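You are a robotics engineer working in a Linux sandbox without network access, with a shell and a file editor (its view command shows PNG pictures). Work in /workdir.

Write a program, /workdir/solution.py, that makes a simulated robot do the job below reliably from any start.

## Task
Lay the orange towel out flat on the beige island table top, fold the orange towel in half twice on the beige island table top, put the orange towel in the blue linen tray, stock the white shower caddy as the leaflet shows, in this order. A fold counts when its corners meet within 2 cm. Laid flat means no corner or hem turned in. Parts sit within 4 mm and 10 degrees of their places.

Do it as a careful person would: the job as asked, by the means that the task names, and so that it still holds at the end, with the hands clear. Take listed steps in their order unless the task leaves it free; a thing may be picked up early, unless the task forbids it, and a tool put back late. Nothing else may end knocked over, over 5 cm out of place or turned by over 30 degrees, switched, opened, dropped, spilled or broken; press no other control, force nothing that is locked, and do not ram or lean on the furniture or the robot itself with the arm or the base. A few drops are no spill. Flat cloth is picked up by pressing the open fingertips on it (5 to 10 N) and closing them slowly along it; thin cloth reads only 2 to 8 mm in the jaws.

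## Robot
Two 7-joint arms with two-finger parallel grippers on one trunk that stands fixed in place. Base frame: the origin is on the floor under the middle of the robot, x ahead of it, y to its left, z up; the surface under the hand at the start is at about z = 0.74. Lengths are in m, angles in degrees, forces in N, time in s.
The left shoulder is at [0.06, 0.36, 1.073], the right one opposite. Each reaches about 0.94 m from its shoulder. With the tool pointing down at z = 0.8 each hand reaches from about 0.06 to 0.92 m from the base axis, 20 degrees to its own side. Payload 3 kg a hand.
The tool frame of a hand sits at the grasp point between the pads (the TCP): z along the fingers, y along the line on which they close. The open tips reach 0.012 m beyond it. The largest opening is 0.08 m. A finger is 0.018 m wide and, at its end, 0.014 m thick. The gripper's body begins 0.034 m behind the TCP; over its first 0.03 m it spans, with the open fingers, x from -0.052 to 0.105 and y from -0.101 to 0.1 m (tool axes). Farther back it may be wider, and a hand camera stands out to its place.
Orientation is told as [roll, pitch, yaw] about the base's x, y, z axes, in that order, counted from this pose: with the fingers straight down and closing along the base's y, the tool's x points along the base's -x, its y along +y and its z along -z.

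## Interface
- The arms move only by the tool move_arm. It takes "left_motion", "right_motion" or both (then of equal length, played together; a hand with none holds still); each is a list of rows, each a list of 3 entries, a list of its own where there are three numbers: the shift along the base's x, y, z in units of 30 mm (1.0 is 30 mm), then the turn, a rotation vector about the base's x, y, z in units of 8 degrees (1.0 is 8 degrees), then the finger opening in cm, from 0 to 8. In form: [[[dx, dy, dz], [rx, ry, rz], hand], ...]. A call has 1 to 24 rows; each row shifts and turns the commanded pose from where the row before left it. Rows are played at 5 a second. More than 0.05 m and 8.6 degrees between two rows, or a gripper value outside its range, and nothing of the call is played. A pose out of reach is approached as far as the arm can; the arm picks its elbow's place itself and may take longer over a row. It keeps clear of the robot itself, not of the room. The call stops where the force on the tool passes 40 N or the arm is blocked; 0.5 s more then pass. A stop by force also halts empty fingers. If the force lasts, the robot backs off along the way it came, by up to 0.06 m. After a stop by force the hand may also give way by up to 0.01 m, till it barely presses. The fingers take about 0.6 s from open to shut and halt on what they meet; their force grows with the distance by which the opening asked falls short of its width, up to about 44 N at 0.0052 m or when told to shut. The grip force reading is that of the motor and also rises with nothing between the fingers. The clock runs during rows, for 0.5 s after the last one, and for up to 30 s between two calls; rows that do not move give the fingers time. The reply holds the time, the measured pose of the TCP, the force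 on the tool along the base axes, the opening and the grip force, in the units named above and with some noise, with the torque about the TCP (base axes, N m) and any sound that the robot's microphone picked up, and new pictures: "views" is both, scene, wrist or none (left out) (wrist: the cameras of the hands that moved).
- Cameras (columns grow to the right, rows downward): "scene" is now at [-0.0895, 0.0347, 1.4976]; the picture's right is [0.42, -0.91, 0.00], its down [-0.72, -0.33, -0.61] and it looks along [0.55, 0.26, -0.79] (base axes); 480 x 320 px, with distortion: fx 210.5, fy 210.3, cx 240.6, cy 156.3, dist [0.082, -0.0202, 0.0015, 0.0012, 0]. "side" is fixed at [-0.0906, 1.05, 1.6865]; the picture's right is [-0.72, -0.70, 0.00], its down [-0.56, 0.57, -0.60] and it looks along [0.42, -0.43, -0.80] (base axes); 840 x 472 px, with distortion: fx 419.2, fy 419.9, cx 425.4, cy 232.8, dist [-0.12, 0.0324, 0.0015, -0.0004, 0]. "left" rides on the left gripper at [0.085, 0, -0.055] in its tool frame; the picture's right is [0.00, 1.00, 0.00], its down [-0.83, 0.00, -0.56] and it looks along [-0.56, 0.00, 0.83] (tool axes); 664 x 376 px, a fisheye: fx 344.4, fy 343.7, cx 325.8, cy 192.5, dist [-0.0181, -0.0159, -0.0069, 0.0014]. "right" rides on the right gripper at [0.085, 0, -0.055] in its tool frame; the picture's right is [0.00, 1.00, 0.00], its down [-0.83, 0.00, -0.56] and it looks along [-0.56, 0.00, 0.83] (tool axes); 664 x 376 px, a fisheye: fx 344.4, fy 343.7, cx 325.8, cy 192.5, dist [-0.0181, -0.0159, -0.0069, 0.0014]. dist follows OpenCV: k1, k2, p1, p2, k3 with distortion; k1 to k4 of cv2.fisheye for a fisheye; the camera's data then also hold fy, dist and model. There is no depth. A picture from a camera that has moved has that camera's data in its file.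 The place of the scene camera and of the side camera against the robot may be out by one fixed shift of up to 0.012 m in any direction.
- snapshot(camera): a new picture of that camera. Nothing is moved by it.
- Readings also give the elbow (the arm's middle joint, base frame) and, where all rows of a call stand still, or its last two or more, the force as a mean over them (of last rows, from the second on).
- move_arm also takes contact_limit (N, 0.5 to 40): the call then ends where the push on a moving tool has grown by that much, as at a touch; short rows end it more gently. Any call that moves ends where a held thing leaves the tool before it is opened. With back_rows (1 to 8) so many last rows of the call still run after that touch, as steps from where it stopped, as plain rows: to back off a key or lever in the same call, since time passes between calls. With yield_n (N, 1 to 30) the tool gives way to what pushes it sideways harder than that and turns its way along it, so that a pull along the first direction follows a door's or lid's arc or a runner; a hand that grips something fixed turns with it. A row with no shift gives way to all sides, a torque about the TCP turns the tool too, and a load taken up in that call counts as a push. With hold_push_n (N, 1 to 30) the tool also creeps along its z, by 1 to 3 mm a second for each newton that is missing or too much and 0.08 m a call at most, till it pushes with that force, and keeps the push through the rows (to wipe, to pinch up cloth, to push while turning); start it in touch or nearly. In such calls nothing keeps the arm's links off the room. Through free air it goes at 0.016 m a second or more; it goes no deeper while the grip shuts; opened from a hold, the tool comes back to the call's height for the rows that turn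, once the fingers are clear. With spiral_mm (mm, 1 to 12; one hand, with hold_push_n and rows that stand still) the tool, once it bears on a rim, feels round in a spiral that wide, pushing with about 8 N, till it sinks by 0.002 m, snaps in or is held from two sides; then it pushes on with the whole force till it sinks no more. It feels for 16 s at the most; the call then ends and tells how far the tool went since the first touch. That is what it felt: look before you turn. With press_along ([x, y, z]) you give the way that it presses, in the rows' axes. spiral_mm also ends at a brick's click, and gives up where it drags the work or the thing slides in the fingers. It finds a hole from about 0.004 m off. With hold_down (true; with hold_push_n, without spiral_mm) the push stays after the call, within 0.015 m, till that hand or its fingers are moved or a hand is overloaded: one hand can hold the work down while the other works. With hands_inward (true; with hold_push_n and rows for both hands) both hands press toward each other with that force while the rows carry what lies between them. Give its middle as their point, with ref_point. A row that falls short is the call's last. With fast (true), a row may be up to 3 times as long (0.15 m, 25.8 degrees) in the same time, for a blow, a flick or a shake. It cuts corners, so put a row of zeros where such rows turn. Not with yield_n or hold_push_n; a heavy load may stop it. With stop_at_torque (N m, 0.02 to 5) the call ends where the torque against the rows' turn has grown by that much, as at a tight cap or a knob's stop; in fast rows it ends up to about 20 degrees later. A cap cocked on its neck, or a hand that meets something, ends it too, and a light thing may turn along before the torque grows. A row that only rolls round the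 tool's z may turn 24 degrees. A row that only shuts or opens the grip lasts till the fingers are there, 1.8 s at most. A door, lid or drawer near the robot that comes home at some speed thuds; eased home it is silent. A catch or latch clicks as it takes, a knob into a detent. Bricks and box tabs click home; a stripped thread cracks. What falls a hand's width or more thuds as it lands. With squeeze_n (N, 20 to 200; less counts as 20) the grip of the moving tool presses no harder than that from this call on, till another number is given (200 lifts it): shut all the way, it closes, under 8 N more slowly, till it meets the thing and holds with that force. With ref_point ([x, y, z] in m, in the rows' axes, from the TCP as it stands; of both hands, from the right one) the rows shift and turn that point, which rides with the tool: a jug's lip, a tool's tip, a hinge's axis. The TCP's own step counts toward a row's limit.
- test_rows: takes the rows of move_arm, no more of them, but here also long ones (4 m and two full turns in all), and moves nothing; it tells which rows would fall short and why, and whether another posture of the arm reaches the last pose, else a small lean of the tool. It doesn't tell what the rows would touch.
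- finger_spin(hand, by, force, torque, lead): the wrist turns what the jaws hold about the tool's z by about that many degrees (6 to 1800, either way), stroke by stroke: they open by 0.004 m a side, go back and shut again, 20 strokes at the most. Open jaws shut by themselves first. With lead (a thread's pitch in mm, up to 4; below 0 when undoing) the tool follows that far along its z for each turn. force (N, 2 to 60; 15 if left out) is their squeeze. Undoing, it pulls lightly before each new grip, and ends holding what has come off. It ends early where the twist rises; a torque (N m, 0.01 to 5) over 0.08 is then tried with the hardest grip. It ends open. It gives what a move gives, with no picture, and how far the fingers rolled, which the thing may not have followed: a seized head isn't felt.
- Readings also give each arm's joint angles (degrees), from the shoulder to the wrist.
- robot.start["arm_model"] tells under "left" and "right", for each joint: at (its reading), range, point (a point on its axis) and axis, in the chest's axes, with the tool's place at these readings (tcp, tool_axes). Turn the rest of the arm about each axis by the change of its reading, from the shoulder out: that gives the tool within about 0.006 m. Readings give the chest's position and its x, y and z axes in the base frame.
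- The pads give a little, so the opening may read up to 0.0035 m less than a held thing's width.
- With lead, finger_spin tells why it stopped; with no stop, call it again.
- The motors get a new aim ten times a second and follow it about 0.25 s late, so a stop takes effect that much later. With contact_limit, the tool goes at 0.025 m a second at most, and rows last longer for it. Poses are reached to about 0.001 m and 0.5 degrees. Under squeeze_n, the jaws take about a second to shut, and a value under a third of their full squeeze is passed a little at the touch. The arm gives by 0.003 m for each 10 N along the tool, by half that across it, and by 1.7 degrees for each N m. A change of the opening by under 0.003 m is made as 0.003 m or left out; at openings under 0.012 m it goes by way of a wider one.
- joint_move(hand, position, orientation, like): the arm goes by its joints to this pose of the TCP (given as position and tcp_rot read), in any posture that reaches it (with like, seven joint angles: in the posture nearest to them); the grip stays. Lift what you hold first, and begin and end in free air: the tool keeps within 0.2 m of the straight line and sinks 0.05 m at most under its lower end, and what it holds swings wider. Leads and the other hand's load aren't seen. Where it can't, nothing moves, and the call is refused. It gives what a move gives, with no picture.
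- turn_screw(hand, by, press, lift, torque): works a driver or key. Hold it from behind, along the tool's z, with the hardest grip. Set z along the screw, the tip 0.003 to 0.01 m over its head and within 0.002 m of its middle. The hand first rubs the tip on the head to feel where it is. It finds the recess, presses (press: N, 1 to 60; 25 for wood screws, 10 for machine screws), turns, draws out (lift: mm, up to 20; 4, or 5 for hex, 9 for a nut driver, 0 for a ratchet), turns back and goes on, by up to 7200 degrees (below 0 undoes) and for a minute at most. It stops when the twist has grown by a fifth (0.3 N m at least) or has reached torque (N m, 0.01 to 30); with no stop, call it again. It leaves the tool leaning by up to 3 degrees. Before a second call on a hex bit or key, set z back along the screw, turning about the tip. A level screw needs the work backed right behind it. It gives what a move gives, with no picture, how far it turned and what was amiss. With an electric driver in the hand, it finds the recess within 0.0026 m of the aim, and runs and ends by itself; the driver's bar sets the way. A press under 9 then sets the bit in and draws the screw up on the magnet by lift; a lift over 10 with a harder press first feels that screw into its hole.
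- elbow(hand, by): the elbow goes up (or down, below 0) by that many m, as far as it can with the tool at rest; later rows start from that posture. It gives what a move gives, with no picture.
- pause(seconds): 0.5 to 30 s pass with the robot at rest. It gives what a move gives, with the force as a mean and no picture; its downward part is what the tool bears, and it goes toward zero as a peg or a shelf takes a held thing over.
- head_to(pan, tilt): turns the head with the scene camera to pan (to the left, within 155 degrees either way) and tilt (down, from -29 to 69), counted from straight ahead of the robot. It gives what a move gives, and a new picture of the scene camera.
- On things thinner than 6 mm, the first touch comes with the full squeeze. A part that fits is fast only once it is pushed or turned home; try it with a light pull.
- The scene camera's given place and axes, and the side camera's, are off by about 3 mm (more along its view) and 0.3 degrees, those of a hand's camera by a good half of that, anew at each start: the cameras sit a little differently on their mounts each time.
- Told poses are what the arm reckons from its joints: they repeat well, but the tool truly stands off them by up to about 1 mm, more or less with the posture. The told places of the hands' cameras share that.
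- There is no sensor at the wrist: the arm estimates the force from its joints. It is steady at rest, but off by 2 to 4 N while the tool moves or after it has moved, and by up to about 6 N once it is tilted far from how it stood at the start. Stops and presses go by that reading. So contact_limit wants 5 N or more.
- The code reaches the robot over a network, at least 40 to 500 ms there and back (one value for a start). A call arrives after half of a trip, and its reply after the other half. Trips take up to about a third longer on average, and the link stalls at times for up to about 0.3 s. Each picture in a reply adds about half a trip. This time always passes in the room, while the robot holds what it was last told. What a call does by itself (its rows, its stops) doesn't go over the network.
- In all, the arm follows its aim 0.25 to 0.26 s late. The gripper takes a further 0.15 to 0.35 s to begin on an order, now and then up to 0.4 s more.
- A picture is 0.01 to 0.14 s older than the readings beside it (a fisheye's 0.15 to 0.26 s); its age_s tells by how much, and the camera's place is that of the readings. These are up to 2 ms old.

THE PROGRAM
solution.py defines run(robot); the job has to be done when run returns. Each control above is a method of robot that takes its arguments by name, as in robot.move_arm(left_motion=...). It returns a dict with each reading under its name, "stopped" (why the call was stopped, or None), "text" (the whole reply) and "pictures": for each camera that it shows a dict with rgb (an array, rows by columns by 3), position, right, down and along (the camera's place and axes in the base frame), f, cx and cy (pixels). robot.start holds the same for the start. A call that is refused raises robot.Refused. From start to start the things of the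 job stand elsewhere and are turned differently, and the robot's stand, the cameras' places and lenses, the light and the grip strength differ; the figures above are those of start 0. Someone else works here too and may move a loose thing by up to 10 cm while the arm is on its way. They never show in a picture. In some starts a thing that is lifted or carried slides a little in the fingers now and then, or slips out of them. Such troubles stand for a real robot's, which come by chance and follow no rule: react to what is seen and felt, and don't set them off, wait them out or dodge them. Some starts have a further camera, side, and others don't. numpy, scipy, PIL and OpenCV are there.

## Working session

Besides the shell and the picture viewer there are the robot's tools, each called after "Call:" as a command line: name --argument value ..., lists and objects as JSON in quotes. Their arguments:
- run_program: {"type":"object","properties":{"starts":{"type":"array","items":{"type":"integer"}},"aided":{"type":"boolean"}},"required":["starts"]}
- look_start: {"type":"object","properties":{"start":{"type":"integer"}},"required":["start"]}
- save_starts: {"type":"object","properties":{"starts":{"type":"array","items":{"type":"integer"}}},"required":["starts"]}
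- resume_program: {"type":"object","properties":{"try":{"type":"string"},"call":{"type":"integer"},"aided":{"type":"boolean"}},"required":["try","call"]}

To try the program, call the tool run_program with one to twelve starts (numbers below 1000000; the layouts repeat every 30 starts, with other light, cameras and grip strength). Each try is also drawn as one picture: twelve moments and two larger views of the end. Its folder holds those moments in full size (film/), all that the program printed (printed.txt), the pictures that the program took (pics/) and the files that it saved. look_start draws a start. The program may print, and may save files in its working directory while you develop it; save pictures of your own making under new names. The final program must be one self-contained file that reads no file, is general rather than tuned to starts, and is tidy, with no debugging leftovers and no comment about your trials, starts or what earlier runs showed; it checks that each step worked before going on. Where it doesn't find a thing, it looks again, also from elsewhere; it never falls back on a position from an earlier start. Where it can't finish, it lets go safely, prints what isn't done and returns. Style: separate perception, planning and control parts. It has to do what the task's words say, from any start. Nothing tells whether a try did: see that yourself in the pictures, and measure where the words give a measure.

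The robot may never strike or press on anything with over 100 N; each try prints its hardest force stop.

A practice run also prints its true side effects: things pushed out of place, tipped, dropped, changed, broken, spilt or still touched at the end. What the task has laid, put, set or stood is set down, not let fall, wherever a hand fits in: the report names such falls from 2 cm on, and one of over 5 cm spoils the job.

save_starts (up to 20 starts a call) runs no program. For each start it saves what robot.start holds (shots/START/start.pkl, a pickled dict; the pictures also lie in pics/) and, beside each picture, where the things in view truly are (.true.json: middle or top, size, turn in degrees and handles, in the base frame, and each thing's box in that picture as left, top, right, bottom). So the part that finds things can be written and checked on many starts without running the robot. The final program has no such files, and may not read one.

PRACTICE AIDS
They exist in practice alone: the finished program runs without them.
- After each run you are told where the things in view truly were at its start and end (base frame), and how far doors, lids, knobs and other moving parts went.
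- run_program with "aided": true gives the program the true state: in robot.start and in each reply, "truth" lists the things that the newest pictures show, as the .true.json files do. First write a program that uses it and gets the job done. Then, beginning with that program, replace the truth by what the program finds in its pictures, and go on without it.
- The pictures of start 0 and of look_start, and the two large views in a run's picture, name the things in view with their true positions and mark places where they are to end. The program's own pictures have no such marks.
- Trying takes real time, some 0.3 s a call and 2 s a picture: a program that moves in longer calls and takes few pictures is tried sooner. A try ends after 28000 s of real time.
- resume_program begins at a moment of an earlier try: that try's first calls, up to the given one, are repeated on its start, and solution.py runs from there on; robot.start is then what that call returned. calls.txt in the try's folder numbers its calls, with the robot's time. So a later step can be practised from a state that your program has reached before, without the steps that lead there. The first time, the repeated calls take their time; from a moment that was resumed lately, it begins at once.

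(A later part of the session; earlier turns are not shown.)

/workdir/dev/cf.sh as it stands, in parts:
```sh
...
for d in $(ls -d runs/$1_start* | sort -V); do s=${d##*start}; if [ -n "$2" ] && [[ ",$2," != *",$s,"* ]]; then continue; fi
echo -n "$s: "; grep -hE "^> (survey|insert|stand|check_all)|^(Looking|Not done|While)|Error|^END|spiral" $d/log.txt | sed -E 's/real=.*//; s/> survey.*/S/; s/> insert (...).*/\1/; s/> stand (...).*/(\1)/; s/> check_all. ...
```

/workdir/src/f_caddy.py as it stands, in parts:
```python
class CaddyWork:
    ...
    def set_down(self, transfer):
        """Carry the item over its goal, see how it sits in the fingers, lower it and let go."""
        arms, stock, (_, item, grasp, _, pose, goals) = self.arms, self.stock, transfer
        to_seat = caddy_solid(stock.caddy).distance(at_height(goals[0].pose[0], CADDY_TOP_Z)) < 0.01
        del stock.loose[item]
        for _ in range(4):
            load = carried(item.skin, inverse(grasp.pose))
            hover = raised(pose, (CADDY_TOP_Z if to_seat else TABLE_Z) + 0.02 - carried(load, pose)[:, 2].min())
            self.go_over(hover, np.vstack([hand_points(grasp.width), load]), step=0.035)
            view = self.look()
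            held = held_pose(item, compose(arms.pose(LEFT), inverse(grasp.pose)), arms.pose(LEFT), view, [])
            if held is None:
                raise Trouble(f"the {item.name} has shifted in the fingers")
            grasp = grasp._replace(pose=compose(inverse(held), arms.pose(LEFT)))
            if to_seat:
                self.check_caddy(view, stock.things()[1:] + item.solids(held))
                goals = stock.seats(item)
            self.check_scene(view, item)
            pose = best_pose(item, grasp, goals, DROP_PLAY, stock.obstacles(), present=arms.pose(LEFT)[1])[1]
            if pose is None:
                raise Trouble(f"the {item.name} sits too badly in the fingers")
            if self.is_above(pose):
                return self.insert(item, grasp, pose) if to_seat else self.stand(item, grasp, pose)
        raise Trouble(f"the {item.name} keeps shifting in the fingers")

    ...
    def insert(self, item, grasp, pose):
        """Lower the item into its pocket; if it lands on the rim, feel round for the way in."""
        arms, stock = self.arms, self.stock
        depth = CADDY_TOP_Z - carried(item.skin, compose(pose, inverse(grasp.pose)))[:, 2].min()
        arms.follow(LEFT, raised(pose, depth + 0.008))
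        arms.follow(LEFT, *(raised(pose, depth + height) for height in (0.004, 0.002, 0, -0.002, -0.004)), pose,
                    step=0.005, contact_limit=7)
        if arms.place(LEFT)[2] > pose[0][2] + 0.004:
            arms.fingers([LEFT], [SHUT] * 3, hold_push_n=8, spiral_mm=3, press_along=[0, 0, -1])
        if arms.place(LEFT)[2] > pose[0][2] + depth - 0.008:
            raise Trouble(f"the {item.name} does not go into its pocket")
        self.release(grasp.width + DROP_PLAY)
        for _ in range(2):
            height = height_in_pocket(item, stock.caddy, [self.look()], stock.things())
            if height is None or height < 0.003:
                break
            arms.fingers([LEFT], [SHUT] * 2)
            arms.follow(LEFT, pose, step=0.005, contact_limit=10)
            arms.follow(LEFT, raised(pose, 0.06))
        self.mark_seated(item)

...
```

```bash
cd /workdir && for s in 90 96 97 98 111 108; do echo == $s; grep -hE "^= (held_pose|height_in|refine)|spiral|^> insert" runs/041_start$s/log.txt | sed -E 's/P\(\[[^]]*\] //; s/cpu=.*//; s/ j=\[.*\]//; s/real=.*//' | grep -v refine | cut -c1-150 | awk '!/^> insert/' | head -24; done 2>&1 | sed -E 's/= held_pose/H/; s/= height_in_pocket/  ht/; s/ +/ /g' | head -130
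```

```text
== 90
H green z=[-0.05, 0.02, 1.0] x=-15.0) vs true [ 0.9 2. -2.3] t1 y-50.0 shift [0.1 0.7 3.1] turn [ 0.4 -3. 0. ] 
 ht green 0.0009 vs true [ 1.5 1.3 -1.5] t0 y-50.0 
H blue z=[0.0, -0.01, 1.0] x=-0.0) vs true [2.4 1.5 0.8] t1 y56.0 shift [-0.6 0.1 0.7] turn [-0.4 -0.3 1.1] 
 ht blue 0.0003 vs true [ 2.3 1. -1.5] t0 y56.0 
H orange z=[0.02, 0.01, 1.0] x=0.1) vs true [0.9 1.7 0.8] t1 y-10.0 shift [0.6 0.6 1.9] turn [ 0.2 0.8 -0. ] 
 ht orange 0.0032 vs true [ 0.7 2.1 -1.5] t0 y-10.0 
 ht orange 0.0033 vs true [ 0.7 2.1 -1.5] t0 y-10.0 
H purple z=[-0.02, -0.0, 1.0] x=15.3) vs true [-0.2 1.6 -0.4] t1 y116.0 shift [0.3 0.1 0.9] turn [-0. -1.1 -0. ] 
 ht purple 0.0027 vs true [ 0.4 1.2 -1.5] t0 y115.0 
H pink z=[0.0, 0.04, 1.0] x=90.9) vs true [-0.2 0.4 0.8] t1 y90.0 shift [ 0.5 -0.2 -0.8] turn [-0.1 2.6 -0.8] 
 137 t=205 m {'hold_push_n': 8, 'spiral_mm': 3, 'press_along': [0, 0, -1]} l: [0.5338, 0.7815, 0.8005] [-0.3, 29.7, 89.2] F[1.0, -0.3, 1.4] o=0.0213 
 ht pink 0.0056 vs true [-0.2 1.5 -2. ] t0 y90.0 
 ht pink 0.0057 vs true [-0.2 1.5 -2. ] t0 y90.0 
H yellow z=[0.01, 0.0, 1.0] x=-91.2) vs true [0.1 2.2 0.8] t2 y90.0 shift [1.7 0.5 0.4] turn [-0.2 0. 1.7] 
 166 t=255 m {'hold_push_n': 8, 'spiral_mm': 3, 'press_along': [0, 0, -1]} l: [0.5324, 0.6173, 0.7998] [0.1, 30.7, -89.4] F[-1.1, 0.5, 1.7] o=0.0194 
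 ht yellow 0.0056 vs true [ 1.2 1.5 -2. ] t0 y90.0 
 ht yellow 0.0090 vs true [ 1.2 1.5 -2. ] t0 y90.0 
 ht green 0.0034 vs true [ 0.8 0.7 -1.5] t0 y-50.0 
 ht blue 0.0009 vs true [ 0. 0.7 -1.5] t0 y56.0 
 ht orange 0.0023 vs true [ 0.2 1.7 -1.5] t0 y-10.0 
 ht purple 0.0026 vs true [ 0. 0.5 -1.5] t0 y115.0 
 ht pink 0.0026 vs true [-0.2 1.5 -2. ] t0 y89.0 
 ht yellow 0.0033 vs true [ 1.2 1.5 -2. ] t0 y90.0 
 ht blue -0.0001 vs true [ 0.3 1.4 -1.5] t0 y56.0 
== 96
H green z=[-0.03, 0.01, 1.0] x=-15.2) vs true [-0. 0.9 -1.8] t1 y-114.0 shift [0.4 0.1 2.4] turn [ 0.4 -1.4 0. ] 
 ht green -0.0002 vs true [ 1. 1.8 -1.5] t0 y-113.0 
H blue z=[-0.03, 0.0, 1.0] x=0.2) vs true [-0.2 0.8 -2.7] t0 y25.0 shift [-0. 0.2 1.4] turn [ 0.1 -1.6 0. ] 
 ht blue 0.0004 vs true [ 1. 1.5 -1.5] t0 y25.0 
H orange z=[-0.01, 0.02, 1.0] x=-14.6) vs true [-0.8 1.9 -0.8] t1 y-162.0 shift [ 0.9 -0. 0.9] turn [ 0.5 -1. -0. ] 
 ht orange 0.0028 vs true [ 0.2 1.5 -1.5] t0 y-163.0 
H purple z=[-0.06, 0.02, 1.0] x=-15.0) vs true [-0.2 1.6 -1.5] t0 y8.0 shift [1. 0.1 1.8] turn [ 0.2 -3. 0. ] 
 ht purple -0.0002 vs true [ 1.2 1.3 -1.5] t0 y8.0 
H pink z=[-0.01, 0.03, 1.0] x=-90.9) vs true [-0.8 0.9 -0.7] t0 y90.0 shift [1.2 0.1 0.4] turn [ 0.1 -1.6 0.9] 
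 128 t=177 m {'hold_push_n': 8, 'spiral_mm': 3, 'press_along': [0, 0, -1]} l: [0.5334, 0.7813, 0.8004] [-0.2, -29.6, -89.3] F[-1.8, -0.2, 1.5] o=0.02
 ht pink 0.0046 vs true [ 0. 2.7 -2. ] t0 y91.0 
 ht pink 0.0061 vs true [ 0. 2.7 -2. ] t0 y90.0 
H yellow z=[-0.02, -0.04, 1.0] x=91.1) vs true [0.3 2.3 1. ] t0 y89.0 shift [-0.5 -0.3 1.1] turn [ 0.1 -2.3 -1.7] 
 156 t=218 m {'hold_push_n': 8, 'spiral_mm': 3, 'press_along': [0, 0, -1]} l: [0.5342, 0.6206, 0.8] [-0.1, -28.0, 89.2] F[0.4, 0.2, 0.3] o=0.0194 sto
 ht yellow None vs true [ 0.9 1.6 -2. ] t0 y89.0 
 ht green 0.0022 vs true [ 1.3 1.9 -1.5] t0 y-114.0 
 ht blue 0.0005 vs true [ 1.6 1.9 -1.5] t0 y25.0 
 ht orange 0.0020 vs true [ 0.9 1.9 -1.5] t0 y-163.0 
 ht purple 0.0022 vs true [ 1.6 1.6 -1.5] t0 y8.0 
 ht pink 0.0023 vs true [ 0.3 2.6 -2. ] t0 y91.0 
 ht yellow 0.0019 vs true [ 0.9 1.6 -2. ] t0 y89.0 
== 97
H purple z=[-0.02, -0.97, -0.23] x=88.1) vs true [-0.2 0.8 -6.7] t90 y-4.0 shift [ 0.7 -0.1 6.8] turn [-0.1 13.2 -1.3] 
H purple z=[-0.04, -0.94, -0.34] x=85.8) vs true [ 0.4 1.5 -14.9] t76 y-55.0 shift [3.8 0.1 7.1] turn [-0. 20.2 0.4] 
H purple z=[-0.04, -1.0, -0.08] x=83.2) vs true [ 0.2 -4.4 -15.4] t56 y-74.0 shift [ 0.4 -0.1 1.2] turn [-0.2 4.4 -0.1] 
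H green z=[-0.03, 0.02, 1.0] x=-44.9) vs true [ 0.3 0.3 -2.5] t0 y26.0 shift [ 0.3 -0.1 2.1] turn [-0.2 -2. -0. ] 
 ht green -0.0010 vs true [ 0.5 -1.3 -1.5] t0 y26.0 
H blue z=[-0.02, 0.02, 1.0] x=-30.1) vs true [ 0.4 -0. -4.3] t1 y-138.0 shift [-0.7 0.2 5. ] turn [ 0.4 -1.4 0.1] 
 ht blue -0.0007 vs true [ 0.3 -1.1 -1.5] t0 y-138.0 
H orange z=[-0.02, 0.01, 1.0] x=-44.9) vs true [-0.7 1.3 -0.4] t0 y-178.0 shift [0.5 0.2 0.5] turn [-0.5 -1.1 0. ] 
 ht orange 0.0030 vs true [-0.5 0.8 -1.5] t0 y-178.0 
H purple z=[0.07, -0.07, 1.0] x=-30.2) vs true [ 3.4 -1.5 -1.3] t1 y-19.0 shift [-3.3 0.3 3.1] turn [-0.5 5.1 1.1] 
H purple z=[0.01, 0.01, 1.0] x=-30.0) vs true [ 4.5 -2.1 -0.9] t5 y-19.0 shift [-0.6 -0.1 0.7] turn [ 0.2 0.5 -0.4] 
 166 t=228 m {'hold_push_n': 8, 'spiral_mm': 3, 'press_along': [0, 0, -1]} l: [0.6796, 0.354, 0.8023] [-0.8, -43.1, -29.2] F[-1.7, -6.2, 7.4] o=0.028
 ht purple -0.0010 vs true [ 1.3 0.7 -1.5] t0 y-19.0 
H pink z=[0.01, -0.0, 1.0] x=-88.5) vs true [0. 1.1 0.8] t1 y-90.0 shift [ 0.5 -0.4 -1.5] turn [-0. 0.3 -1.4] 
 188 t=269 m {'hold_push_n': 8, 'spiral_mm': 3, 'press_along': [0, 0, -1]} l: [0.6831, 0.4362, 0.8125] [0.8, -39.0, -91.6] F[1.9, 2.2, -0.2] o=0.0214
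 ht pink 0.0221 vs true [ 0.4 -0.2 -14. ] t35 y-90.0 
 ht pink 0.0214 vs true [ 0.4 0.8 -14. ] t38 y-90.0 
H yellow z=[-0.01, -0.02, 1.0] x=-89.7) vs true [ 0. 1. -0.3] t0 y90.0 shift [ 0.3 -0.2 0.1] turn [-0.1 1.1 -0.2] 
 ht yellow 0.0070 vs true [-0.7 0.9 -2. ] t0 y89.0 
 ht yellow 0.0070 vs true [-0.7 0.9 -2. ] t0 y89.0 
 ht green 0.0025 vs true [-0.1 0. -1.5] t0 y26.0 
 ht blue 0.0005 vs true [ 0.1 0. -1.5] t0 y-138.0 
 ht orange 0.0025 vs true [-1.7 1. -1.5] t0 y-178.0 
 ht purple 0.0028 vs true [ 0.1 0.9 -1.5] t0 y-19.0 
== 98
H green z=[-0.03, 0.02, 1.0] x=-15.3) vs true [ 0.6 0.5 -2.3] t1 y22.0 shift [-0.4 0.2 1.8] turn [ 0.8 -1.9 -0. ] 
 ht green 0.0009 vs true [ 1.4 0.1 -1.5] t0 y22.0 
H blue z=[0.02, 0.01, 1.0] x=15.1) vs true [ 4.7 1.5 -0.5] t0 y161.0 shift [-2.8 0.3 3.9] turn [ 0.1 1.2 -0. ] 
 95 t=142 m {'hold_push_n': 8, 'spiral_mm': 3, 'press_along': [0, 0, -1]} l: [0.6287, 0.6495, 0.8273] [0.4, -45.5, 14.8] F[-0.4, -1.6, 1.8] o=0.0336 
 ht blue 0.0007 vs true [ 3.1 0.1 -1.5] t0 y161.0 
H orange z=[-0.02, 0.01, 1.0] x=-0.0) vs true [-0.4 0.2 -0.5] t1 y-179.0 shift [1.2 0.1 0.7] turn [ 0.7 -1. 0.1] 
 ht orange 0.0028 vs true [ 1.3 0.8 -1.5] t0 y-178.0 
H purple z=[-0.05, 0.02, 1.0] x=-14.6) vs true [ 0.2 1.1 -2. ] t1 y-47.0 shift [1.4 0.7 1.6] turn [ 0.4 -3.2 -0. ] 
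 ht purple 0.0005 vs true [ 1.3 0.1 -1.5] t0 y-47.0 
H pink z=[0.01, -0.02, 1.0] x=-119.5) vs true [ 0.4 -0.3 -0.8] t0 y-120.0 shift [-0.7 0.3 0.6] turn [-0.3 0.8 -0.9] 
H pink z=[0.0, 0.02, 1.0] x=-90.4) vs true [ 0.5 -0.5 -0.5] t1 y89.0 shift [ 1.1 -0.2 -0.2] turn [ 0.1 -1. 0.4] 
 ht pink 0.0048 vs true [ 0.9 -0.5 -2. ] t0 y89.0 
 ht pink 0.0053 vs true [-0.1 -0.5 -2. ] t0 y90.0 
H yellow z=[0.01, 0.02, 1.0] x=-90.3) vs true [0.8 0.8 0.3] t3 y-90.0 shift [0.8 0.1 1.5] turn [-0.1 -1. 0.4] 
 ht yellow 0.0075 vs true [ 0.3 2.5 -2. ] t0 y-89.0 
 ht yellow 0.0094 vs true [ 0.3 2.5 -2. ] t0 y-89.0 
 ht green 0.0027 vs true [ 1.2 0.5 -1.5] t0 y22.0 
 ht blue 0.0012 vs true [ 2.3 0.5 -1.5] t0 y161.0 
 ht orange 0.0024 vs true [ 1.3 1.5 -1.5] t0 y-178.0 
 ht purple 0.0027 vs true [ 1.3 0.5 -1.5] t0 y-47.0 
 ht pink 0.0026 vs true [ 0.2 0.5 -2. ] t0 y90.0 
 ht yellow 0.0026 vs true [ 0.3 2.5 -2. ] t0 y-89.0 
== 111
H green z=[-0.04, 0.02, 1.0] x=-30.0) vs true [-0.7 1.1 -4.3] t0 y-174.0 shift [-0.2 0.3 3.9] turn [-0. -2.5 -0. ] 
 ht green -0.0003 vs true [ 0. 0.6 -1.5] t0 y-174.0 
H blue z=[-0.04, 0.01, 1.0] x=-14.7) vs true [-0.9 0.5 -3.4] t0 y156.0 shift [-1. 0.3 2.3] turn [ 0.1 -2.4 -0. ] 
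 ht blue 0.0003 vs true [ 0.2 0.8 -1.5] t0 y155.0 
H orange z=[-0.02, 0.0, 1.0] x=-14.6) vs true [-1.5 1.3 -1.1] t0 y-88.0 shift [ 1.2 -0.1 0.9] turn [ 0. -1.3 0. ] 
 ht orange 0.0031 vs true [-1. 0.7 -1.5] t0 y-89.0 
 ht orange 0.0033 vs true [-1. 0.7 -1.5] t0 y-89.0 
H purple z=[-0.04, 0.01, 1.0] x=-14.4) vs true [-2.3 1.1 -1. ] t1 y-25.0 shift [1.2 0.3 4.5] turn [-0. -2.4 -0. ] 
 ht purple 0.0017 vs true [-0.2 1.6 -1.5] t0 y-25.0 
H pink z=[-0.01, 0.03, 1.0] x=89.9) vs true [-0.3 -0.9 1. ] t0 y90.0 shift [ 0.8 0.3 -0.8] turn [0.2 1.9 0.4] 
 131 t=205 m {'hold_push_n': 8, 'spiral_mm': 3, 'press_along': [0, 0, -1]} l: [0.5831, 0.6812, 0.8001] [0.3, 29.3, 89.7] F[-0.9, -0.5, 1.0] o=0.0214 
 ht pink 0.0060 vs true [-0.2 -0.2 -2. ] t0 y90.0 
 ht pink 0.0114 vs true [-0.2 -0.2 -2. ] t0 y90.0 
H yellow z=[0.01, -0.02, 1.0] x=89.4) vs true [-1. 1.4 -0.2] t1 y89.0 shift [-0.5 0.2 0.8] turn [ 0.1 -1.4 0.5] 
 ht yellow None vs true [-1. 1.5 -2. ] t0 y90.0 
 ht green 0.0028 vs true [-0.3 0.6 -1.5] t0 y-174.0 
 ht blue 0.0007 vs true [-0.2 0.6 -1.5] t0 y155.0 
 ht orange 0.0028 vs true [-1. 0.6 -1.5] t0 y-89.0 
 ht purple 0.0027 vs true [-1.2 1.5 -1.5] t0 y-25.0 
 ht pink 0.0025 vs true [-0.3 0.5 -2. ] t0 y90.0 
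 ht yellow 0.0027 vs true [-1. 1.5 -2. ] t0 y90.0 
== 108
H green z=[-0.03, 0.02, 1.0] x=-30.1) vs true [ 0.9 -0.8 -2.7] t0 y-108.0 shift [-0.2 -0.1 2.4] turn [ 0.4 -1.8 -0. ] 
 ht green -0.0005 vs true [ 1.1 -0.6 -1.5] t0 y-107.0 
H blue z=[-0.01, -0.01, 1.0] x=-15.0) vs true [ 1. -0.5 -1.1] t1 y-77.0 shift [0.5 0.2 0.5] turn [-0.6 -0.5 0. ] 
 ht blue 0.0004 vs true [ 1.3 -1.7 -1.5] t0 y-77.0 
H orange z=[-0.01, -0.01, 1.0] x=-14.8) vs true [-0.5 -0.4 0.8] t1 y22.0 shift [ 1.3 0. -0.3] turn [-0.5 -0.5 0. ] 
 ht orange 0.0027 vs true [ 0.5 -0.7 -1.5] t0 y22.0 
H purple z=[-0.01, -0.01, 1.0] x=0.1) vs true [ 1. -1.1 -0.9] t1 y20.0 shift [1.1 0. 1.1] turn [-0.4 -0.5 0. ] 
 ht purple 0.0010 vs true [ 1.3 -0.6 -1.5] t0 y20.0 
H pink z=[0.01, 0.02, 1.0] x=-90.4) vs true [-0.1 -1.1 -0.3] t1 y-90.0 shift [-0.5 0. 0. ] turn [ 0.2 -1.1 0.3] 
 ht pink 0.0046 vs true [-0.1 -1.2 -2. ] t0 y-90.0 
 ht pink 0.0051 vs true [-0.1 -1.2 -2. ] t0 y-90.0 
H yellow z=[-0.71, 0.7, -0.01] x=-134.7) vs true [ 1. -2. -0.3] t90 y46.0 shift [-0.4 -0.3 -0.8] turn [ 0.5 -0.7 0.4] 
```

```bash
cd /workdir && ls && wc -l src/*.py && cat src/a_head.py
```

```text
__pycache__
dev
mk.sh
pics
runs
shots
solution.py
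src
start0
tmp
   250 src/a_head.py
   577 src/b_see.py
   176 src/c_plan.py
   200 src/c_stock.py
   161 src/d_arms.py
   321 src/e_towel.py
   255 src/f_caddy.py
    19 src/g_run.py
    87 src/z_dev.py
  2046 total
"""Lay a towel flat, fold it twice, put it in the linen tray, then stock the shower caddy.

The file has four parts: what the things are like, perception (hand cameras only), planning (pure
geometry) and control (the arms, the skills and the job).  Lengths are in m, angles in degrees, and
places are in the robot's base frame.  A pose is a pair (position, rotation matrix).
"""
import functools
import itertools
from collections import namedtuple

import cv2
import numpy as np
from scipy import ndimage, optimize
from scipy.spatial.transform import Rotation

# ======================================================================================================
# The things of the job and basic geometry
# ======================================================================================================

LEFT, RIGHT = "left", "right"
X, Y, Z = np.eye(3)
TABLE_Z = 0.74
BOARD_SIZE = np.array([0.30, 0.26, 0.01])
BOARD_Z = TABLE_Z + BOARD_SIZE[2]
TOWEL_LENGTH, TOWEL_WIDTH = 0.47, 0.30
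TRAY_SIZE = np.array([0.33, 0.22])
TRAY_FLOOR_Z, TRAY_RIM_Z = TABLE_Z + 0.004, TABLE_Z + 0.035
CADDY_SIZE = np.array([0.098, 0.194, 0.034])
CADDY_TOP_Z = BOARD_Z + CADDY_SIZE[2]
POCKET_DEPTH = 0.030
POCKET_PLAY = 0.001


class Trouble(Exception):
    """A step did not work out; the message says what was seen or felt."""


def unit(vector):
    return np.asarray(vector, float) / (norm(vector)[..., None] + 1e-12)


def norm(vector):
    return np.sqrt(np.einsum("...i,...i", vector, vector))


def turn(vector):
    """Rotation matrix of a rotation vector in degrees."""
    return Rotation.from_rotvec(np.radians(vector)).as_matrix()


def turn_between(start, end):
    """Rotation vector, in degrees, that carries one rotation matrix into another."""
    return np.degrees(Rotation.from_matrix(end @ start.T).as_rotvec())


def heading(vector):
    return float(np.degrees(np.arctan2(vector[1], vector[0])))


def toward(angle):
    """Level unit vector with that heading."""
    return np.array([np.cos(np.radians(angle)), np.sin(np.radians(angle)), 0.0])


def wrap(angle, period=360.0):
    return (angle + period / 2) % period - period / 2


def at_height(point, z):
    return np.array([point[0], point[1], z], float)


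def tool(yaw=0.0, pitch=0.0, roll=0.0):
    """Rotation of the tool frame, from the angles in which the robot tells it."""
    return Rotation.from_euler("xyz", [roll, pitch, yaw], degrees=True).as_matrix() @ np.diag([-1.0, 1.0, -1.0])


def compose(outer, inner):
    """The pose, told in the frame of the outer one, in the frame that the outer one is told in."""
    return outer[0] + outer[1] @ inner[0], outer[1] @ inner[1]


def inverse(pose):
    return -pose[1].T @ pose[0], pose[1].T


def carried(points, pose):
    return points @ pose[1].T + pose[0]


def raised(pose, height):
    return pose[0] + Z * height, pose[1]


def lattice(*axes):
    return np.stack(np.meshgrid(*axes, indexing="ij"), -1)


class Solid:
    """A box, or a cylinder about its own z, given by its half sizes."""

    def __init__(self, centre, half, rotation=np.eye(3), round_=False):
        self.centre, self.half = np.asarray(centre, float), np.asarray(half, float)
        self.rotation, self.round = rotation, round_

    def placed(self, pose):
        return Solid(pose[0] + pose[1] @ self.centre, self.half, pose[1] @ self.rotation, self.round)

    def distance(self, points):
        """Signed distance of the points from the surface."""
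        x, y, z = np.abs(np.tensordot(self.rotation.T, points - self.centre, (1, -1)))
        x, y = (np.hypot(x, y) - self.half[0], -np.inf) if self.round else (x - self.half[0], y - self.half[1])
        z = z - self.half[2]
        outside = np.sqrt(np.maximum(x, 0) ** 2 + np.maximum(y, 0) ** 2 + np.maximum(z, 0) ** 2)
        return outside + np.minimum(np.maximum(np.maximum(x, y), z), 0)


def clearance(points, solids):
    """Distance of each point from the nearest of the solids."""
    nearest = np.full(points.shape[:-1], np.inf)
    for solid in solids:
        nearest = np.minimum(nearest, solid.distance(points))
    return nearest


def in_sight(points, eye, solids):
    """Which points have none of the solids between them and the eye."""
    seen, ways, lengths = np.ones(len(points), bool), unit(eye - points), norm(eye - points)
    for solid in solids:
        reach, ahead = norm(solid.half), ((solid.centre - points) * ways).sum(1)
        near = seen & (ahead > -reach) & (norm(points + ways * ahead[:, None] - solid.centre) < reach)
        if near.any():
            steps = np.arange(max(0.002, ahead[near].min() - reach), min(ahead[near].max() + reach, lengths.min()), 0.004)
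            seen[near] = (solid.distance(points[near, None] + ways[near, None] * steps[:, None]) > 0).all(1)
    return seen


def rings(profile, count=24):
    """Points of a body of revolution, from (z, radius) pairs."""
    return np.array([toward(a) * r + Z * z for z, r in profile for a in np.arange(count) * 360 / count])


class Item:
    """A thing for the caddy.  Its frame sits in its middle, z up as it stands, x along its long side."""

    round = False
    trim = ()

    def __init__(self, name, colour, size, pocket):
        self.name, self.colour, self.size, self.pocket = name, colour, np.array(size), np.array(pocket)
        self.height = size[2]

    def solids(self, pose):
        return [part.placed(pose) for part in self.parts]

    def reach_down(self, rotation):
        """How far the lowest point lies under the middle."""
        return -(self.skin @ rotation[2]).min()


class Bottle(Item):
    """A coloured cylinder with a shoulder, a white label round it and a white cap."""

    round = True
    rests = (np.eye(3), turn(90 * Y))
    symmetries = [turn(angle * Z) for angle in range(0, 360, 15)]

    def __init__(self, name, colour, width, height, cap, label, pocket):
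        super().__init__(name, colour, (width, width, height), pocket)
        radius, foot, top = width / 2, -height / 2, height / 2
        neck = top - cap[1]
        self.top_width = cap[0]
        self.trim = [Solid(Z * (top - cap[1] / 2), (cap[0] / 2, cap[0] / 2, cap[1] / 2), round_=True)]
        self.parts = self.trim + [Solid(Z * (foot + neck) / 2, (radius, radius, (neck - foot) / 2), round_=True)]
        self.hull = rings([(foot, radius - 0.002), (foot + 0.003, radius - 0.0002), (neck - 0.009, radius - 0.0002),
                           (neck, cap[0] / 2 + 0.001)])
        self.skin = np.vstack([self.hull, rings([(0, radius), (top, cap[0] / 2)])])
        low, high = foot + np.array(label)
        levels = (foot + 0.007, (foot + low) / 2, low - 0.004, low + 0.004, (low + high) / 2, high - 0.004, high + 0.004)
        self.spots = rings([(z, radius) for z in levels], 16)
        self.spot_normals = unit(self.spots * (1, 1, 0))
        self.spot_tinted = (self.spots[:, 2] < low) | (self.spots[:, 2] > high)


class Block(Item):
    """A coloured block with rounded edges that stands on a narrow side, perhaps with bristles on top."""

    rests = (np.eye(3), turn(90 * X), turn(90 * Y))

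    def __init__(self, name, colour, size, rounding, bristles, pocket):
        super().__init__(name, colour, size, pocket)
        self.bristles, self.top_width = bristles, size[1]
        body = Solid(-Z * bristles / 2, (self.size - Z * bristles) / 2)
        if bristles:
            self.trim = [Solid(Z * (size[2] - bristles) / 2, (size[0] / 2 - 0.002, size[1] / 2 - 0.002, bristles / 2))]
        self.parts = [*self.trim, body]
        self.symmetries = [turn(180 * axis) for axis in (0 * Z, Z, X, Y)[:2 if bristles else 4]]
        signs = lattice(*[(-1, 1)] * 3).reshape(-1, 3)
        bulges = unit(lattice(*[(0, 1)] * 3).reshape(-1, 3)[1:]) * rounding
        self.hull = (body.centre + signs[:, None] * (body.half - rounding + bulges)).reshape(-1, 3)
        self.skin = lattice(np.linspace(-1, 1, 5), (-1, 1), (-1, 0, 1)).reshape(-1, 3) * self.size / 2
        cells = lattice(*[(-1, -0.6, 0, 0.6, 1)] * 3).reshape(-1, 3)
        cells = cells[(np.abs(cells) == 1).sum(1) == 1]
        self.spots, self.spot_normals = body.centre + cells * body.half, np.trunc(cells)
        self.spot_tinted = np.ones(len(cells), bool)


# The leaflet's order.  Pockets are told from the caddy's middle: x to its back, y to its left.
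ITEMS = (
    Bottle("green shampoo bottle", "green", 0.035, 0.095, (0.0245, 0.017), (0.037, 0.064), (0.023, 0.062)),
    Bottle("blue shower gel bottle", "blue", 0.035, 0.095, (0.0245, 0.017), (0.037, 0.064), (0.023, 0.0)),
    Bottle("orange lotion bottle", "orange", 0.035, 0.095, (0.0245, 0.017), (0.037, 0.064), (0.023, -0.062)),
    Bottle("purple deodorant bottle", "purple", 0.030, 0.075, (0.021, 0.017), (0.016, 0.044), (-0.027, 0.0)),
    Block("pink soap bar", "pink", (0.056, 0.022, 0.046), 0.005, 0.0, (-0.027, 0.058)),
    Block("yellow nail brush", "yellow", (0.062, 0.020, 0.046), 0.004, 0.012, (-0.027, -0.058)),
)

CAMERA_PLACE = np.array([0.085, 0, -0.055])
CAMERA_AXES = np.array([[0, 1, 0], [-0.827, 0, -0.562], [-0.562, 0, 0.827]])


def frustum(*ends):
    """The corners, in the tool frame, of a part between two rectangles, each given as (z, x range, y range)."""
    return np.array([lattice(xs, ys, [z])[:, :, 0] for z, xs, ys in ends])


# A finger's pad, slope and root, with y counted outward from the pad's face.
FINGER = (frustum((0.012, (-0.009, 0.009), (0, 0.014)), (-0.007, (-0.009, 0.009), (0, 0.016))),
          frustum((-0.005, (-0.0105, 0.0105), (0.008, 0.016)), (-0.022, (-0.0105, 0.0105), (0.010, 0.027))),
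          frustum((-0.022, (-0.0105, 0.0105), (0.008, 0.027)), (-0.034, (-0.0105, 0.0105), (0.008, 0.027))))
# The gripper's nose, body and plug, the camera and its bracket; then the flange and the room for the wrist.
HAND = (frustum((-0.034, (-0.02, 0.02), (-0.1, 0.1)), (-0.05, (-0.032, 0.032), (-0.102, 0.102))),
        frustum((-0.05, (-0.032, 0.032), (-0.102, 0.102)), (-0.1, (-0.032, 0.032), (-0.102, 0.102))),
        frustum((-0.043, (-0.052, -0.03), (-0.02, 0.02)), (-0.1, (-0.052, -0.03), (-0.02, 0.02))),
        frustum((-0.04, (0.07, 0.105), (-0.025, 0.025)), (-0.09, (0.07, 0.115), (-0.025, 0.025))),
        frustum((-0.07, (0.03, 0.07), (-0.02, 0.02)), (-0.1, (0.03, 0.07), (-0.02, 0.02))))
WRIST = rings([(z, 0.056) for z in np.arange(-0.1, -0.17, -0.012)] + [(-0.17, 0.1), (-0.207, 0.138), (-0.24, 0.138)], 30)


def caddy_solid(caddy):
    """The caddy as a box; its pose is that of the middle of its top face."""
    return Solid(-Z * CADDY_SIZE[2] / 2, CADDY_SIZE / 2).placed(caddy)


def seat(item, caddy):
    """Pose of an item that sits home in its pocket."""
    local = at_height(item.pocket, item.height / 2 - POCKET_DEPTH)
    return caddy[0] + caddy[1] @ local, caddy[1] @ turn(90 * Z)
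```

```bash
cd /workdir && cat src/f_caddy.py && cat src/g_run.py && cat dev/y1.py
```

```text
class CaddyWork:
    """Stocking the caddy, and before that clearing the towel's lane of its items."""

    # Where the camera looks to survey the table: how far ahead, how far aside, and at which yaw.
    SURVEY = ((0.2, 0.1, -90), (0.13, 0.45, -125), (0.17, 0.33, -65), (0.13, 0.27, -10), (0.13, 0.52, 5), (0.17, 0.45, 65))

    def __init__(self, arms, table):
        self.arms, self.table = arms, table
        self.stock, self.way_back, self.surveys, self.is_calibrated = None, None, 0, False

    def clear_lane(self):
        """Move the items that lie in the towel's way to the far side of the board."""
        def step():
            in_lane = self.stock.in_lane()
            if in_lane:
                self.transfer(self.stock.steps_out_of_lane(in_lane[0]))
            return not in_lane

        self.repeat(step, 8, "the towel's lane could not be cleared")

    def do(self):
        """Seat the items in the leaflet's order, and check them all at the end."""
        def step():
            item = next((each for each in ITEMS if each not in self.stock.seated), None)
            if item is None:
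                return self.check_all()
            if item not in self.stock.loose:
                raise Trouble(f"the {item.name} is not to be seen")
            self.transfer(self.stock.steps_to_seat(item))
            return False

        self.repeat(step, 26, "the caddy is not fully stocked")

    def repeat(self, step, times, failure):
        """Take steps till one tells that the work is done; after a trouble, look at everything anew."""
        known = False
        for _ in range(times):
            try:
                if not known:
                    self.survey()
                    known = True
                if step():
                    return
            except Trouble as trouble:
                print(f"Looking at the items anew: {trouble}")
                self.let_go()
                known = False
        raise Trouble(failure)

    # ---- Looking -------------------------------------------------------------------------------------

    def look(self):
        self.arms.wait(LEFT, 1)
        return self.arms.look(LEFT)

    def survey(self):
        """Find the caddy, its board, the free table and the items, each time from other sides."""
        arms, spot, seated = self.arms, self.table.spot, self.stock.seated if self.stock else []
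        arms.travel({RIGHT: self.table.rest(RIGHT)}, grip=OPEN, within=0.1)
        swing, self.surveys = (0, 15, -15)[self.surveys % 3], self.surveys + 1
        poses = [viewpoint(LEFT, spot(ahead, aside, BOARD_Z + 0.02), yaw + swing, 0.31, 30) for ahead, aside, yaw in self.SURVEY]
        if arms.is_wound(LEFT):
            arms.unwind(LEFT, poses[0])
        views = [arms.look_from(LEFT, pose, grip=OPEN) for pose in poses]
        low, high = spot(-0.03, -0.15, 0), spot(0.5, 0.8, 0)
        caddy = self.locate_caddy(views, spot_caddy(views, low, high), seated)
        self.stock = stock = Stock(self.table, caddy, find_board(views, caddy), free_spots(views, low, high))
        for item in seated:
            if (height_in_pocket(item, caddy, views, [caddy_solid(caddy)]) or 0.0) < 0.004:
                stock.seated.append(item)
        stock.loose = find_items([item for item in ITEMS if item not in stock.seated], views, low, high, caddy, stock.things())
        for item, pose in list(stock.loose.items()):
            if norm(pose[0] - seat(item, caddy)[0]) < 0.004 and is_upright(pose, 8):
                self.mark_seated(item)

    def locate_caddy(self, views, caddy, seated):
        """The caddy's exact pose.  The first time, close views of it also tell how the camera sits on its mount."""
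        arms = self.arms
        if caddy is None:
            raise Trouble("the caddy is not to be seen")
        yaws = (70,) if self.is_calibrated else (70, 0, -60)
        views += [arms.look_from(LEFT, viewpoint(LEFT, caddy[0], yaw, 0.19, 20), height=0.89) for yaw in yaws]
        hiding = [solid for item in seated for solid in item.solids(seat(item, caddy))]
        fit = fit_caddy(caddy, views, hiding, arms.mounts[LEFT], calibrate=not self.is_calibrated)
        if fit is None:
            raise Trouble("the caddy's pockets do not show")
        caddy, arms.mounts[LEFT] = fit
        self.is_calibrated = True
        return caddy

    def check_scene(self, view, item):
        """Make sure that the other things in the view still stand where they stood."""
        for other, pose in self.stock.loose.items():
            if other is not item and has_left(other, pose, view, self.stock.things(other)):
                raise Trouble(f"the {other.name} is no longer where it was")

    def check_caddy(self, view, hiding):
        stock = self.stock
        fit = fit_caddy(stock.caddy, [view], hiding, self.arms.mounts[LEFT])
        if fit:
            stock.caddy = fit[0]
        elif rims_in_sight(view, stock.caddy, hiding) > 45:
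            raise Trouble("the caddy is no longer where it was")

    def mark_seated(self, item):
        self.stock.loose.pop(item, None)
        self.stock.seated.append(item)

    def check_all(self):
        """Whether every item is seen to sit home; the others count as loose again."""
        stock = self.stock
        views = [self.arms.look_from(LEFT, viewpoint(LEFT, stock.caddy[0] + Z * 0.02, yaw, 0.21, 45), height=0.89, grip=OPEN)
                 for yaw in (-35, 35)]
        heights = {item: height_in_pocket(item, stock.caddy, views, stock.things(item)) for item in ITEMS}
        stock.seated = [item for item, height in heights.items() if height is not None and height < 0.003]
        if len(stock.seated) < len(ITEMS):
            raise Trouble("not every item sits home")
        return True

    # ---- Handling ------------------------------------------------------------------------------------

    def go_over(self, pose, points, but=None, **options):
        """Go to a pose by the lowest clear way; the points are those of the hand and its load."""
        self.arms.follow(LEFT, *self.stock.way_over(self.arms.pose(LEFT), pose, points, but), pose, within=0.01, **options)

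    def is_above(self, pose):
        place, rotation = self.arms.pose(LEFT)
        return norm((place - pose[0])[:2]) < 0.006 and norm(turn_between(rotation, pose[1])) < 5

    def in_reach(self, transfers):
        """The first of the transfers that the arm would get through."""
        for transfer in transfers[:5]:
            stops = [raised(pose, height) for pose in (transfer.pick, transfer.drop) for height in (0.08, 0, 0.08)]
            if self.arms.reaches(LEFT, stops):
                return transfer
        return None

    def transfer(self, steps):
        """Carry out the first of the planned steps that is in reach."""
        if self.arms.is_wound(LEFT):
            self.arms.unwind(LEFT, eased(LEFT, self.table.spot(0.2, 0.35, 0.97), 0))
        for transfers in steps:
            transfer = self.in_reach(transfers)
            if transfer:
                transfer = self.approach(transfer, [each.grasp for each in transfers[:40]])
                self.pick(transfer)
                return self.set_down(transfer)
        raise Trouble("the hand has no room to take the item")

    def approach(self, transfer, shortlist):
        """Measure the item from the side and from above the grasp; returns the transfer for where it truly is."""
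        arms, stock, item = self.arms, self.stock, transfer.item
        yaw = lean_and_yaw(LEFT, transfer.pick)[1]
        self.go_over(stock.lookout(item, stock.loose[item], yaw + np.array((-90, -60, 60, 90))), hand_points(OPEN), grip=OPEN)
        views = [self.look()]
        for _ in range(3):
            top = carried(item.skin, stock.loose[item])[:, 2].max()
            self.go_over(raised(transfer.pick, top + 0.04 - transfer.pick[0][2]), hand_points(OPEN), grip=transfer.grasp.width + PICK_PLAY)
            views.append(self.look())
            self.check_scene(views[-1], item)
            pose = refine_item(item, stock.loose[item], views, stock.things(item))
            if pose is None:
                raise Trouble(f"the {item.name} is not where it was")
            stock.loose[item] = pose
            same = stock.transfers(item, transfer.goals, transfer.cost + 3, [transfer.grasp], transfer.pick[1])
            transfer = same[0] if same else self.in_reach(stock.transfers(item, transfer.goals, among=shortlist))
            if transfer is None:
                break
            if self.is_above(transfer.pick) and arms.grips[LEFT] == transfer.grasp.width + PICK_PLAY:
                return transfer
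        raise Trouble(f"the hand has no room to take the {item.name}")

    def pick(self, transfer):
        arms, item, pose = self.arms, transfer.item, transfer.pick
        self.way_back = pose
        arms.follow(LEFT, (at_height(pose[0], arms.place(LEFT)[2] - 0.008), pose[1]))
        if arms.follow(LEFT, pose, step=0.005, contact_limit=7) and arms.place(LEFT)[2] > pose[0][2] + 0.002:
            raise Trouble(f"the hand touched something on its way to the {item.name}")
        arms.fingers([LEFT], [SHUT] * 2)
        if abs(arms.opening(LEFT) + 0.001 - transfer.grasp.width) > 0.004:
            arms.fingers([LEFT], [transfer.grasp.width + PICK_PLAY] * 2)
            raise Trouble(f"the fingers did not close on the {item.name}")

    def set_down(self, transfer):
        """Carry the item over its goal, see how it sits in the fingers, lower it and let go."""
        arms, stock, (_, item, grasp, _, pose, goals) = self.arms, self.stock, transfer
        to_seat = caddy_solid(stock.caddy).distance(at_height(goals[0].pose[0], CADDY_TOP_Z)) < 0.01
        del stock.loose[item]
        for _ in range(4):
            load = carried(item.skin, inverse(grasp.pose))
            hover = raised(pose, (CADDY_TOP_Z if to_seat else TABLE_Z) + 0.02 - carried(load, pose)[:, 2].min())
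            self.go_over(hover, np.vstack([hand_points(grasp.width), load]), step=0.035)
            view = self.look()
            held = held_pose(item, compose(arms.pose(LEFT), inverse(grasp.pose)), arms.pose(LEFT), view, [])
            if held is None:
                raise Trouble(f"the {item.name} has shifted in the fingers")
            grasp = grasp._replace(pose=compose(inverse(held), arms.pose(LEFT)))
            if to_seat:
                self.check_caddy(view, stock.things()[1:] + item.solids(held))
                goals = stock.seats(item)
            self.check_scene(view, item)
            pose = best_pose(item, grasp, goals, DROP_PLAY, stock.obstacles(), present=arms.pose(LEFT)[1])[1]
            if pose is None:
                raise Trouble(f"the {item.name} sits too badly in the fingers")
            if self.is_above(pose):
                return self.insert(item, grasp, pose) if to_seat else self.stand(item, grasp, pose)
        raise Trouble(f"the {item.name} keeps shifting in the fingers")

    def stand(self, item, grasp, pose):
        arms = self.arms
        arms.follow(LEFT, raised(pose, 0.008), raised(pose, 0.005), raised(pose, 0.002), pose, raised(pose, -0.001),
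                    step=0.005, contact_limit=7)
        place, rotation = compose(arms.pose(LEFT), inverse(grasp.pose))
        self.stock.loose[item] = resting(item, place, levelled(item, rotation), TABLE_Z)
        self.release(grasp.width + PICK_PLAY)

    def insert(self, item, grasp, pose):
        """Lower the item into its pocket; if it lands on the rim, feel round for the way in."""
        arms, stock = self.arms, self.stock
        depth = CADDY_TOP_Z - carried(item.skin, compose(pose, inverse(grasp.pose)))[:, 2].min()
        arms.follow(LEFT, raised(pose, depth + 0.008))
        arms.follow(LEFT, *(raised(pose, depth + height) for height in (0.004, 0.002, 0, -0.002, -0.004)), pose,
                    step=0.005, contact_limit=7)
        if arms.place(LEFT)[2] > pose[0][2] + 0.004:
            arms.fingers([LEFT], [SHUT] * 3, hold_push_n=8, spiral_mm=3, press_along=[0, 0, -1])
        if arms.place(LEFT)[2] > pose[0][2] + depth - 0.008:
            raise Trouble(f"the {item.name} does not go into its pocket")
        self.release(grasp.width + DROP_PLAY)
        for _ in range(2):
            height = height_in_pocket(item, stock.caddy, [self.look()], stock.things())
            if height is None or height < 0.003:
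                break
            arms.fingers([LEFT], [SHUT] * 2)
            arms.follow(LEFT, pose, step=0.005, contact_limit=10)
            arms.follow(LEFT, raised(pose, 0.06))
        self.mark_seated(item)

    def release(self, opening):
        self.arms.fingers([LEFT], [opening] * 2)
        self.arms.follow(LEFT, raised(self.arms.pose(LEFT), 0.06), step=0.02)

    def let_go(self):
        """Set down on the bare table whatever the hand holds, the way it rested before, and lift the hand."""
        arms = self.arms
        try:
            if arms.holds(LEFT):
                pose = at_height(self.stock.free_spot(None), TABLE_Z + 0.015), self.way_back[1]
                arms.travel({LEFT: raised(pose, self.way_back[0][2] + 0.03 - pose[0][2])}, height=0.98)
                arms.follow(LEFT, pose, step=0.004, contact_limit=6)
                self.release(min(OPEN, arms.opening(LEFT) + 0.02))
        except Trouble as trouble:
            print(f"While setting an item down: {trouble}")
        arms.follow(LEFT, raised(arms.pose(LEFT), max(0.0, 0.92 - arms.place(LEFT)[2])), within=0.1)


# ======================================================================================================
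# The job
# ======================================================================================================

def run(robot):
    """Do the job; print whatever part of it is left undone."""
    arms = Arms(robot)
    try:
        table = survey_table(arms)
    except Trouble as trouble:
        print(f"Nothing is done: {trouble}")
        return
    towel, caddy = TowelWork(arms, table), CaddyWork(arms, table)
    for step in (caddy.clear_lane, towel.do, caddy.do):
        try:
            step()
        except Trouble as trouble:
            print(f"Not done: {trouble}")
    arms.withdraw({hand: table.rest(hand) for hand in INWARD})
TROUBLES=[0]
_lg = CaddyWork.let_go
def lg(self):
    _lg(self); TROUBLES[0]+=1
    if TROUBLES[0]>=3 or SPY[0].last['time']>330: raise RuntimeError('enough')
CaddyWork.let_go = lg
def trial(robot):
    arms = Arms(robot); table = survey_table(arms); print(brief(table))
    c = CaddyWork(arms, table); c.clear_lane()
    sv = c.survey; first=[1]
    c.survey = lambda: first.pop() if first else sv()
    c.do(); arms.withdraw({hand: table.rest(hand) for hand in INWARD})
```

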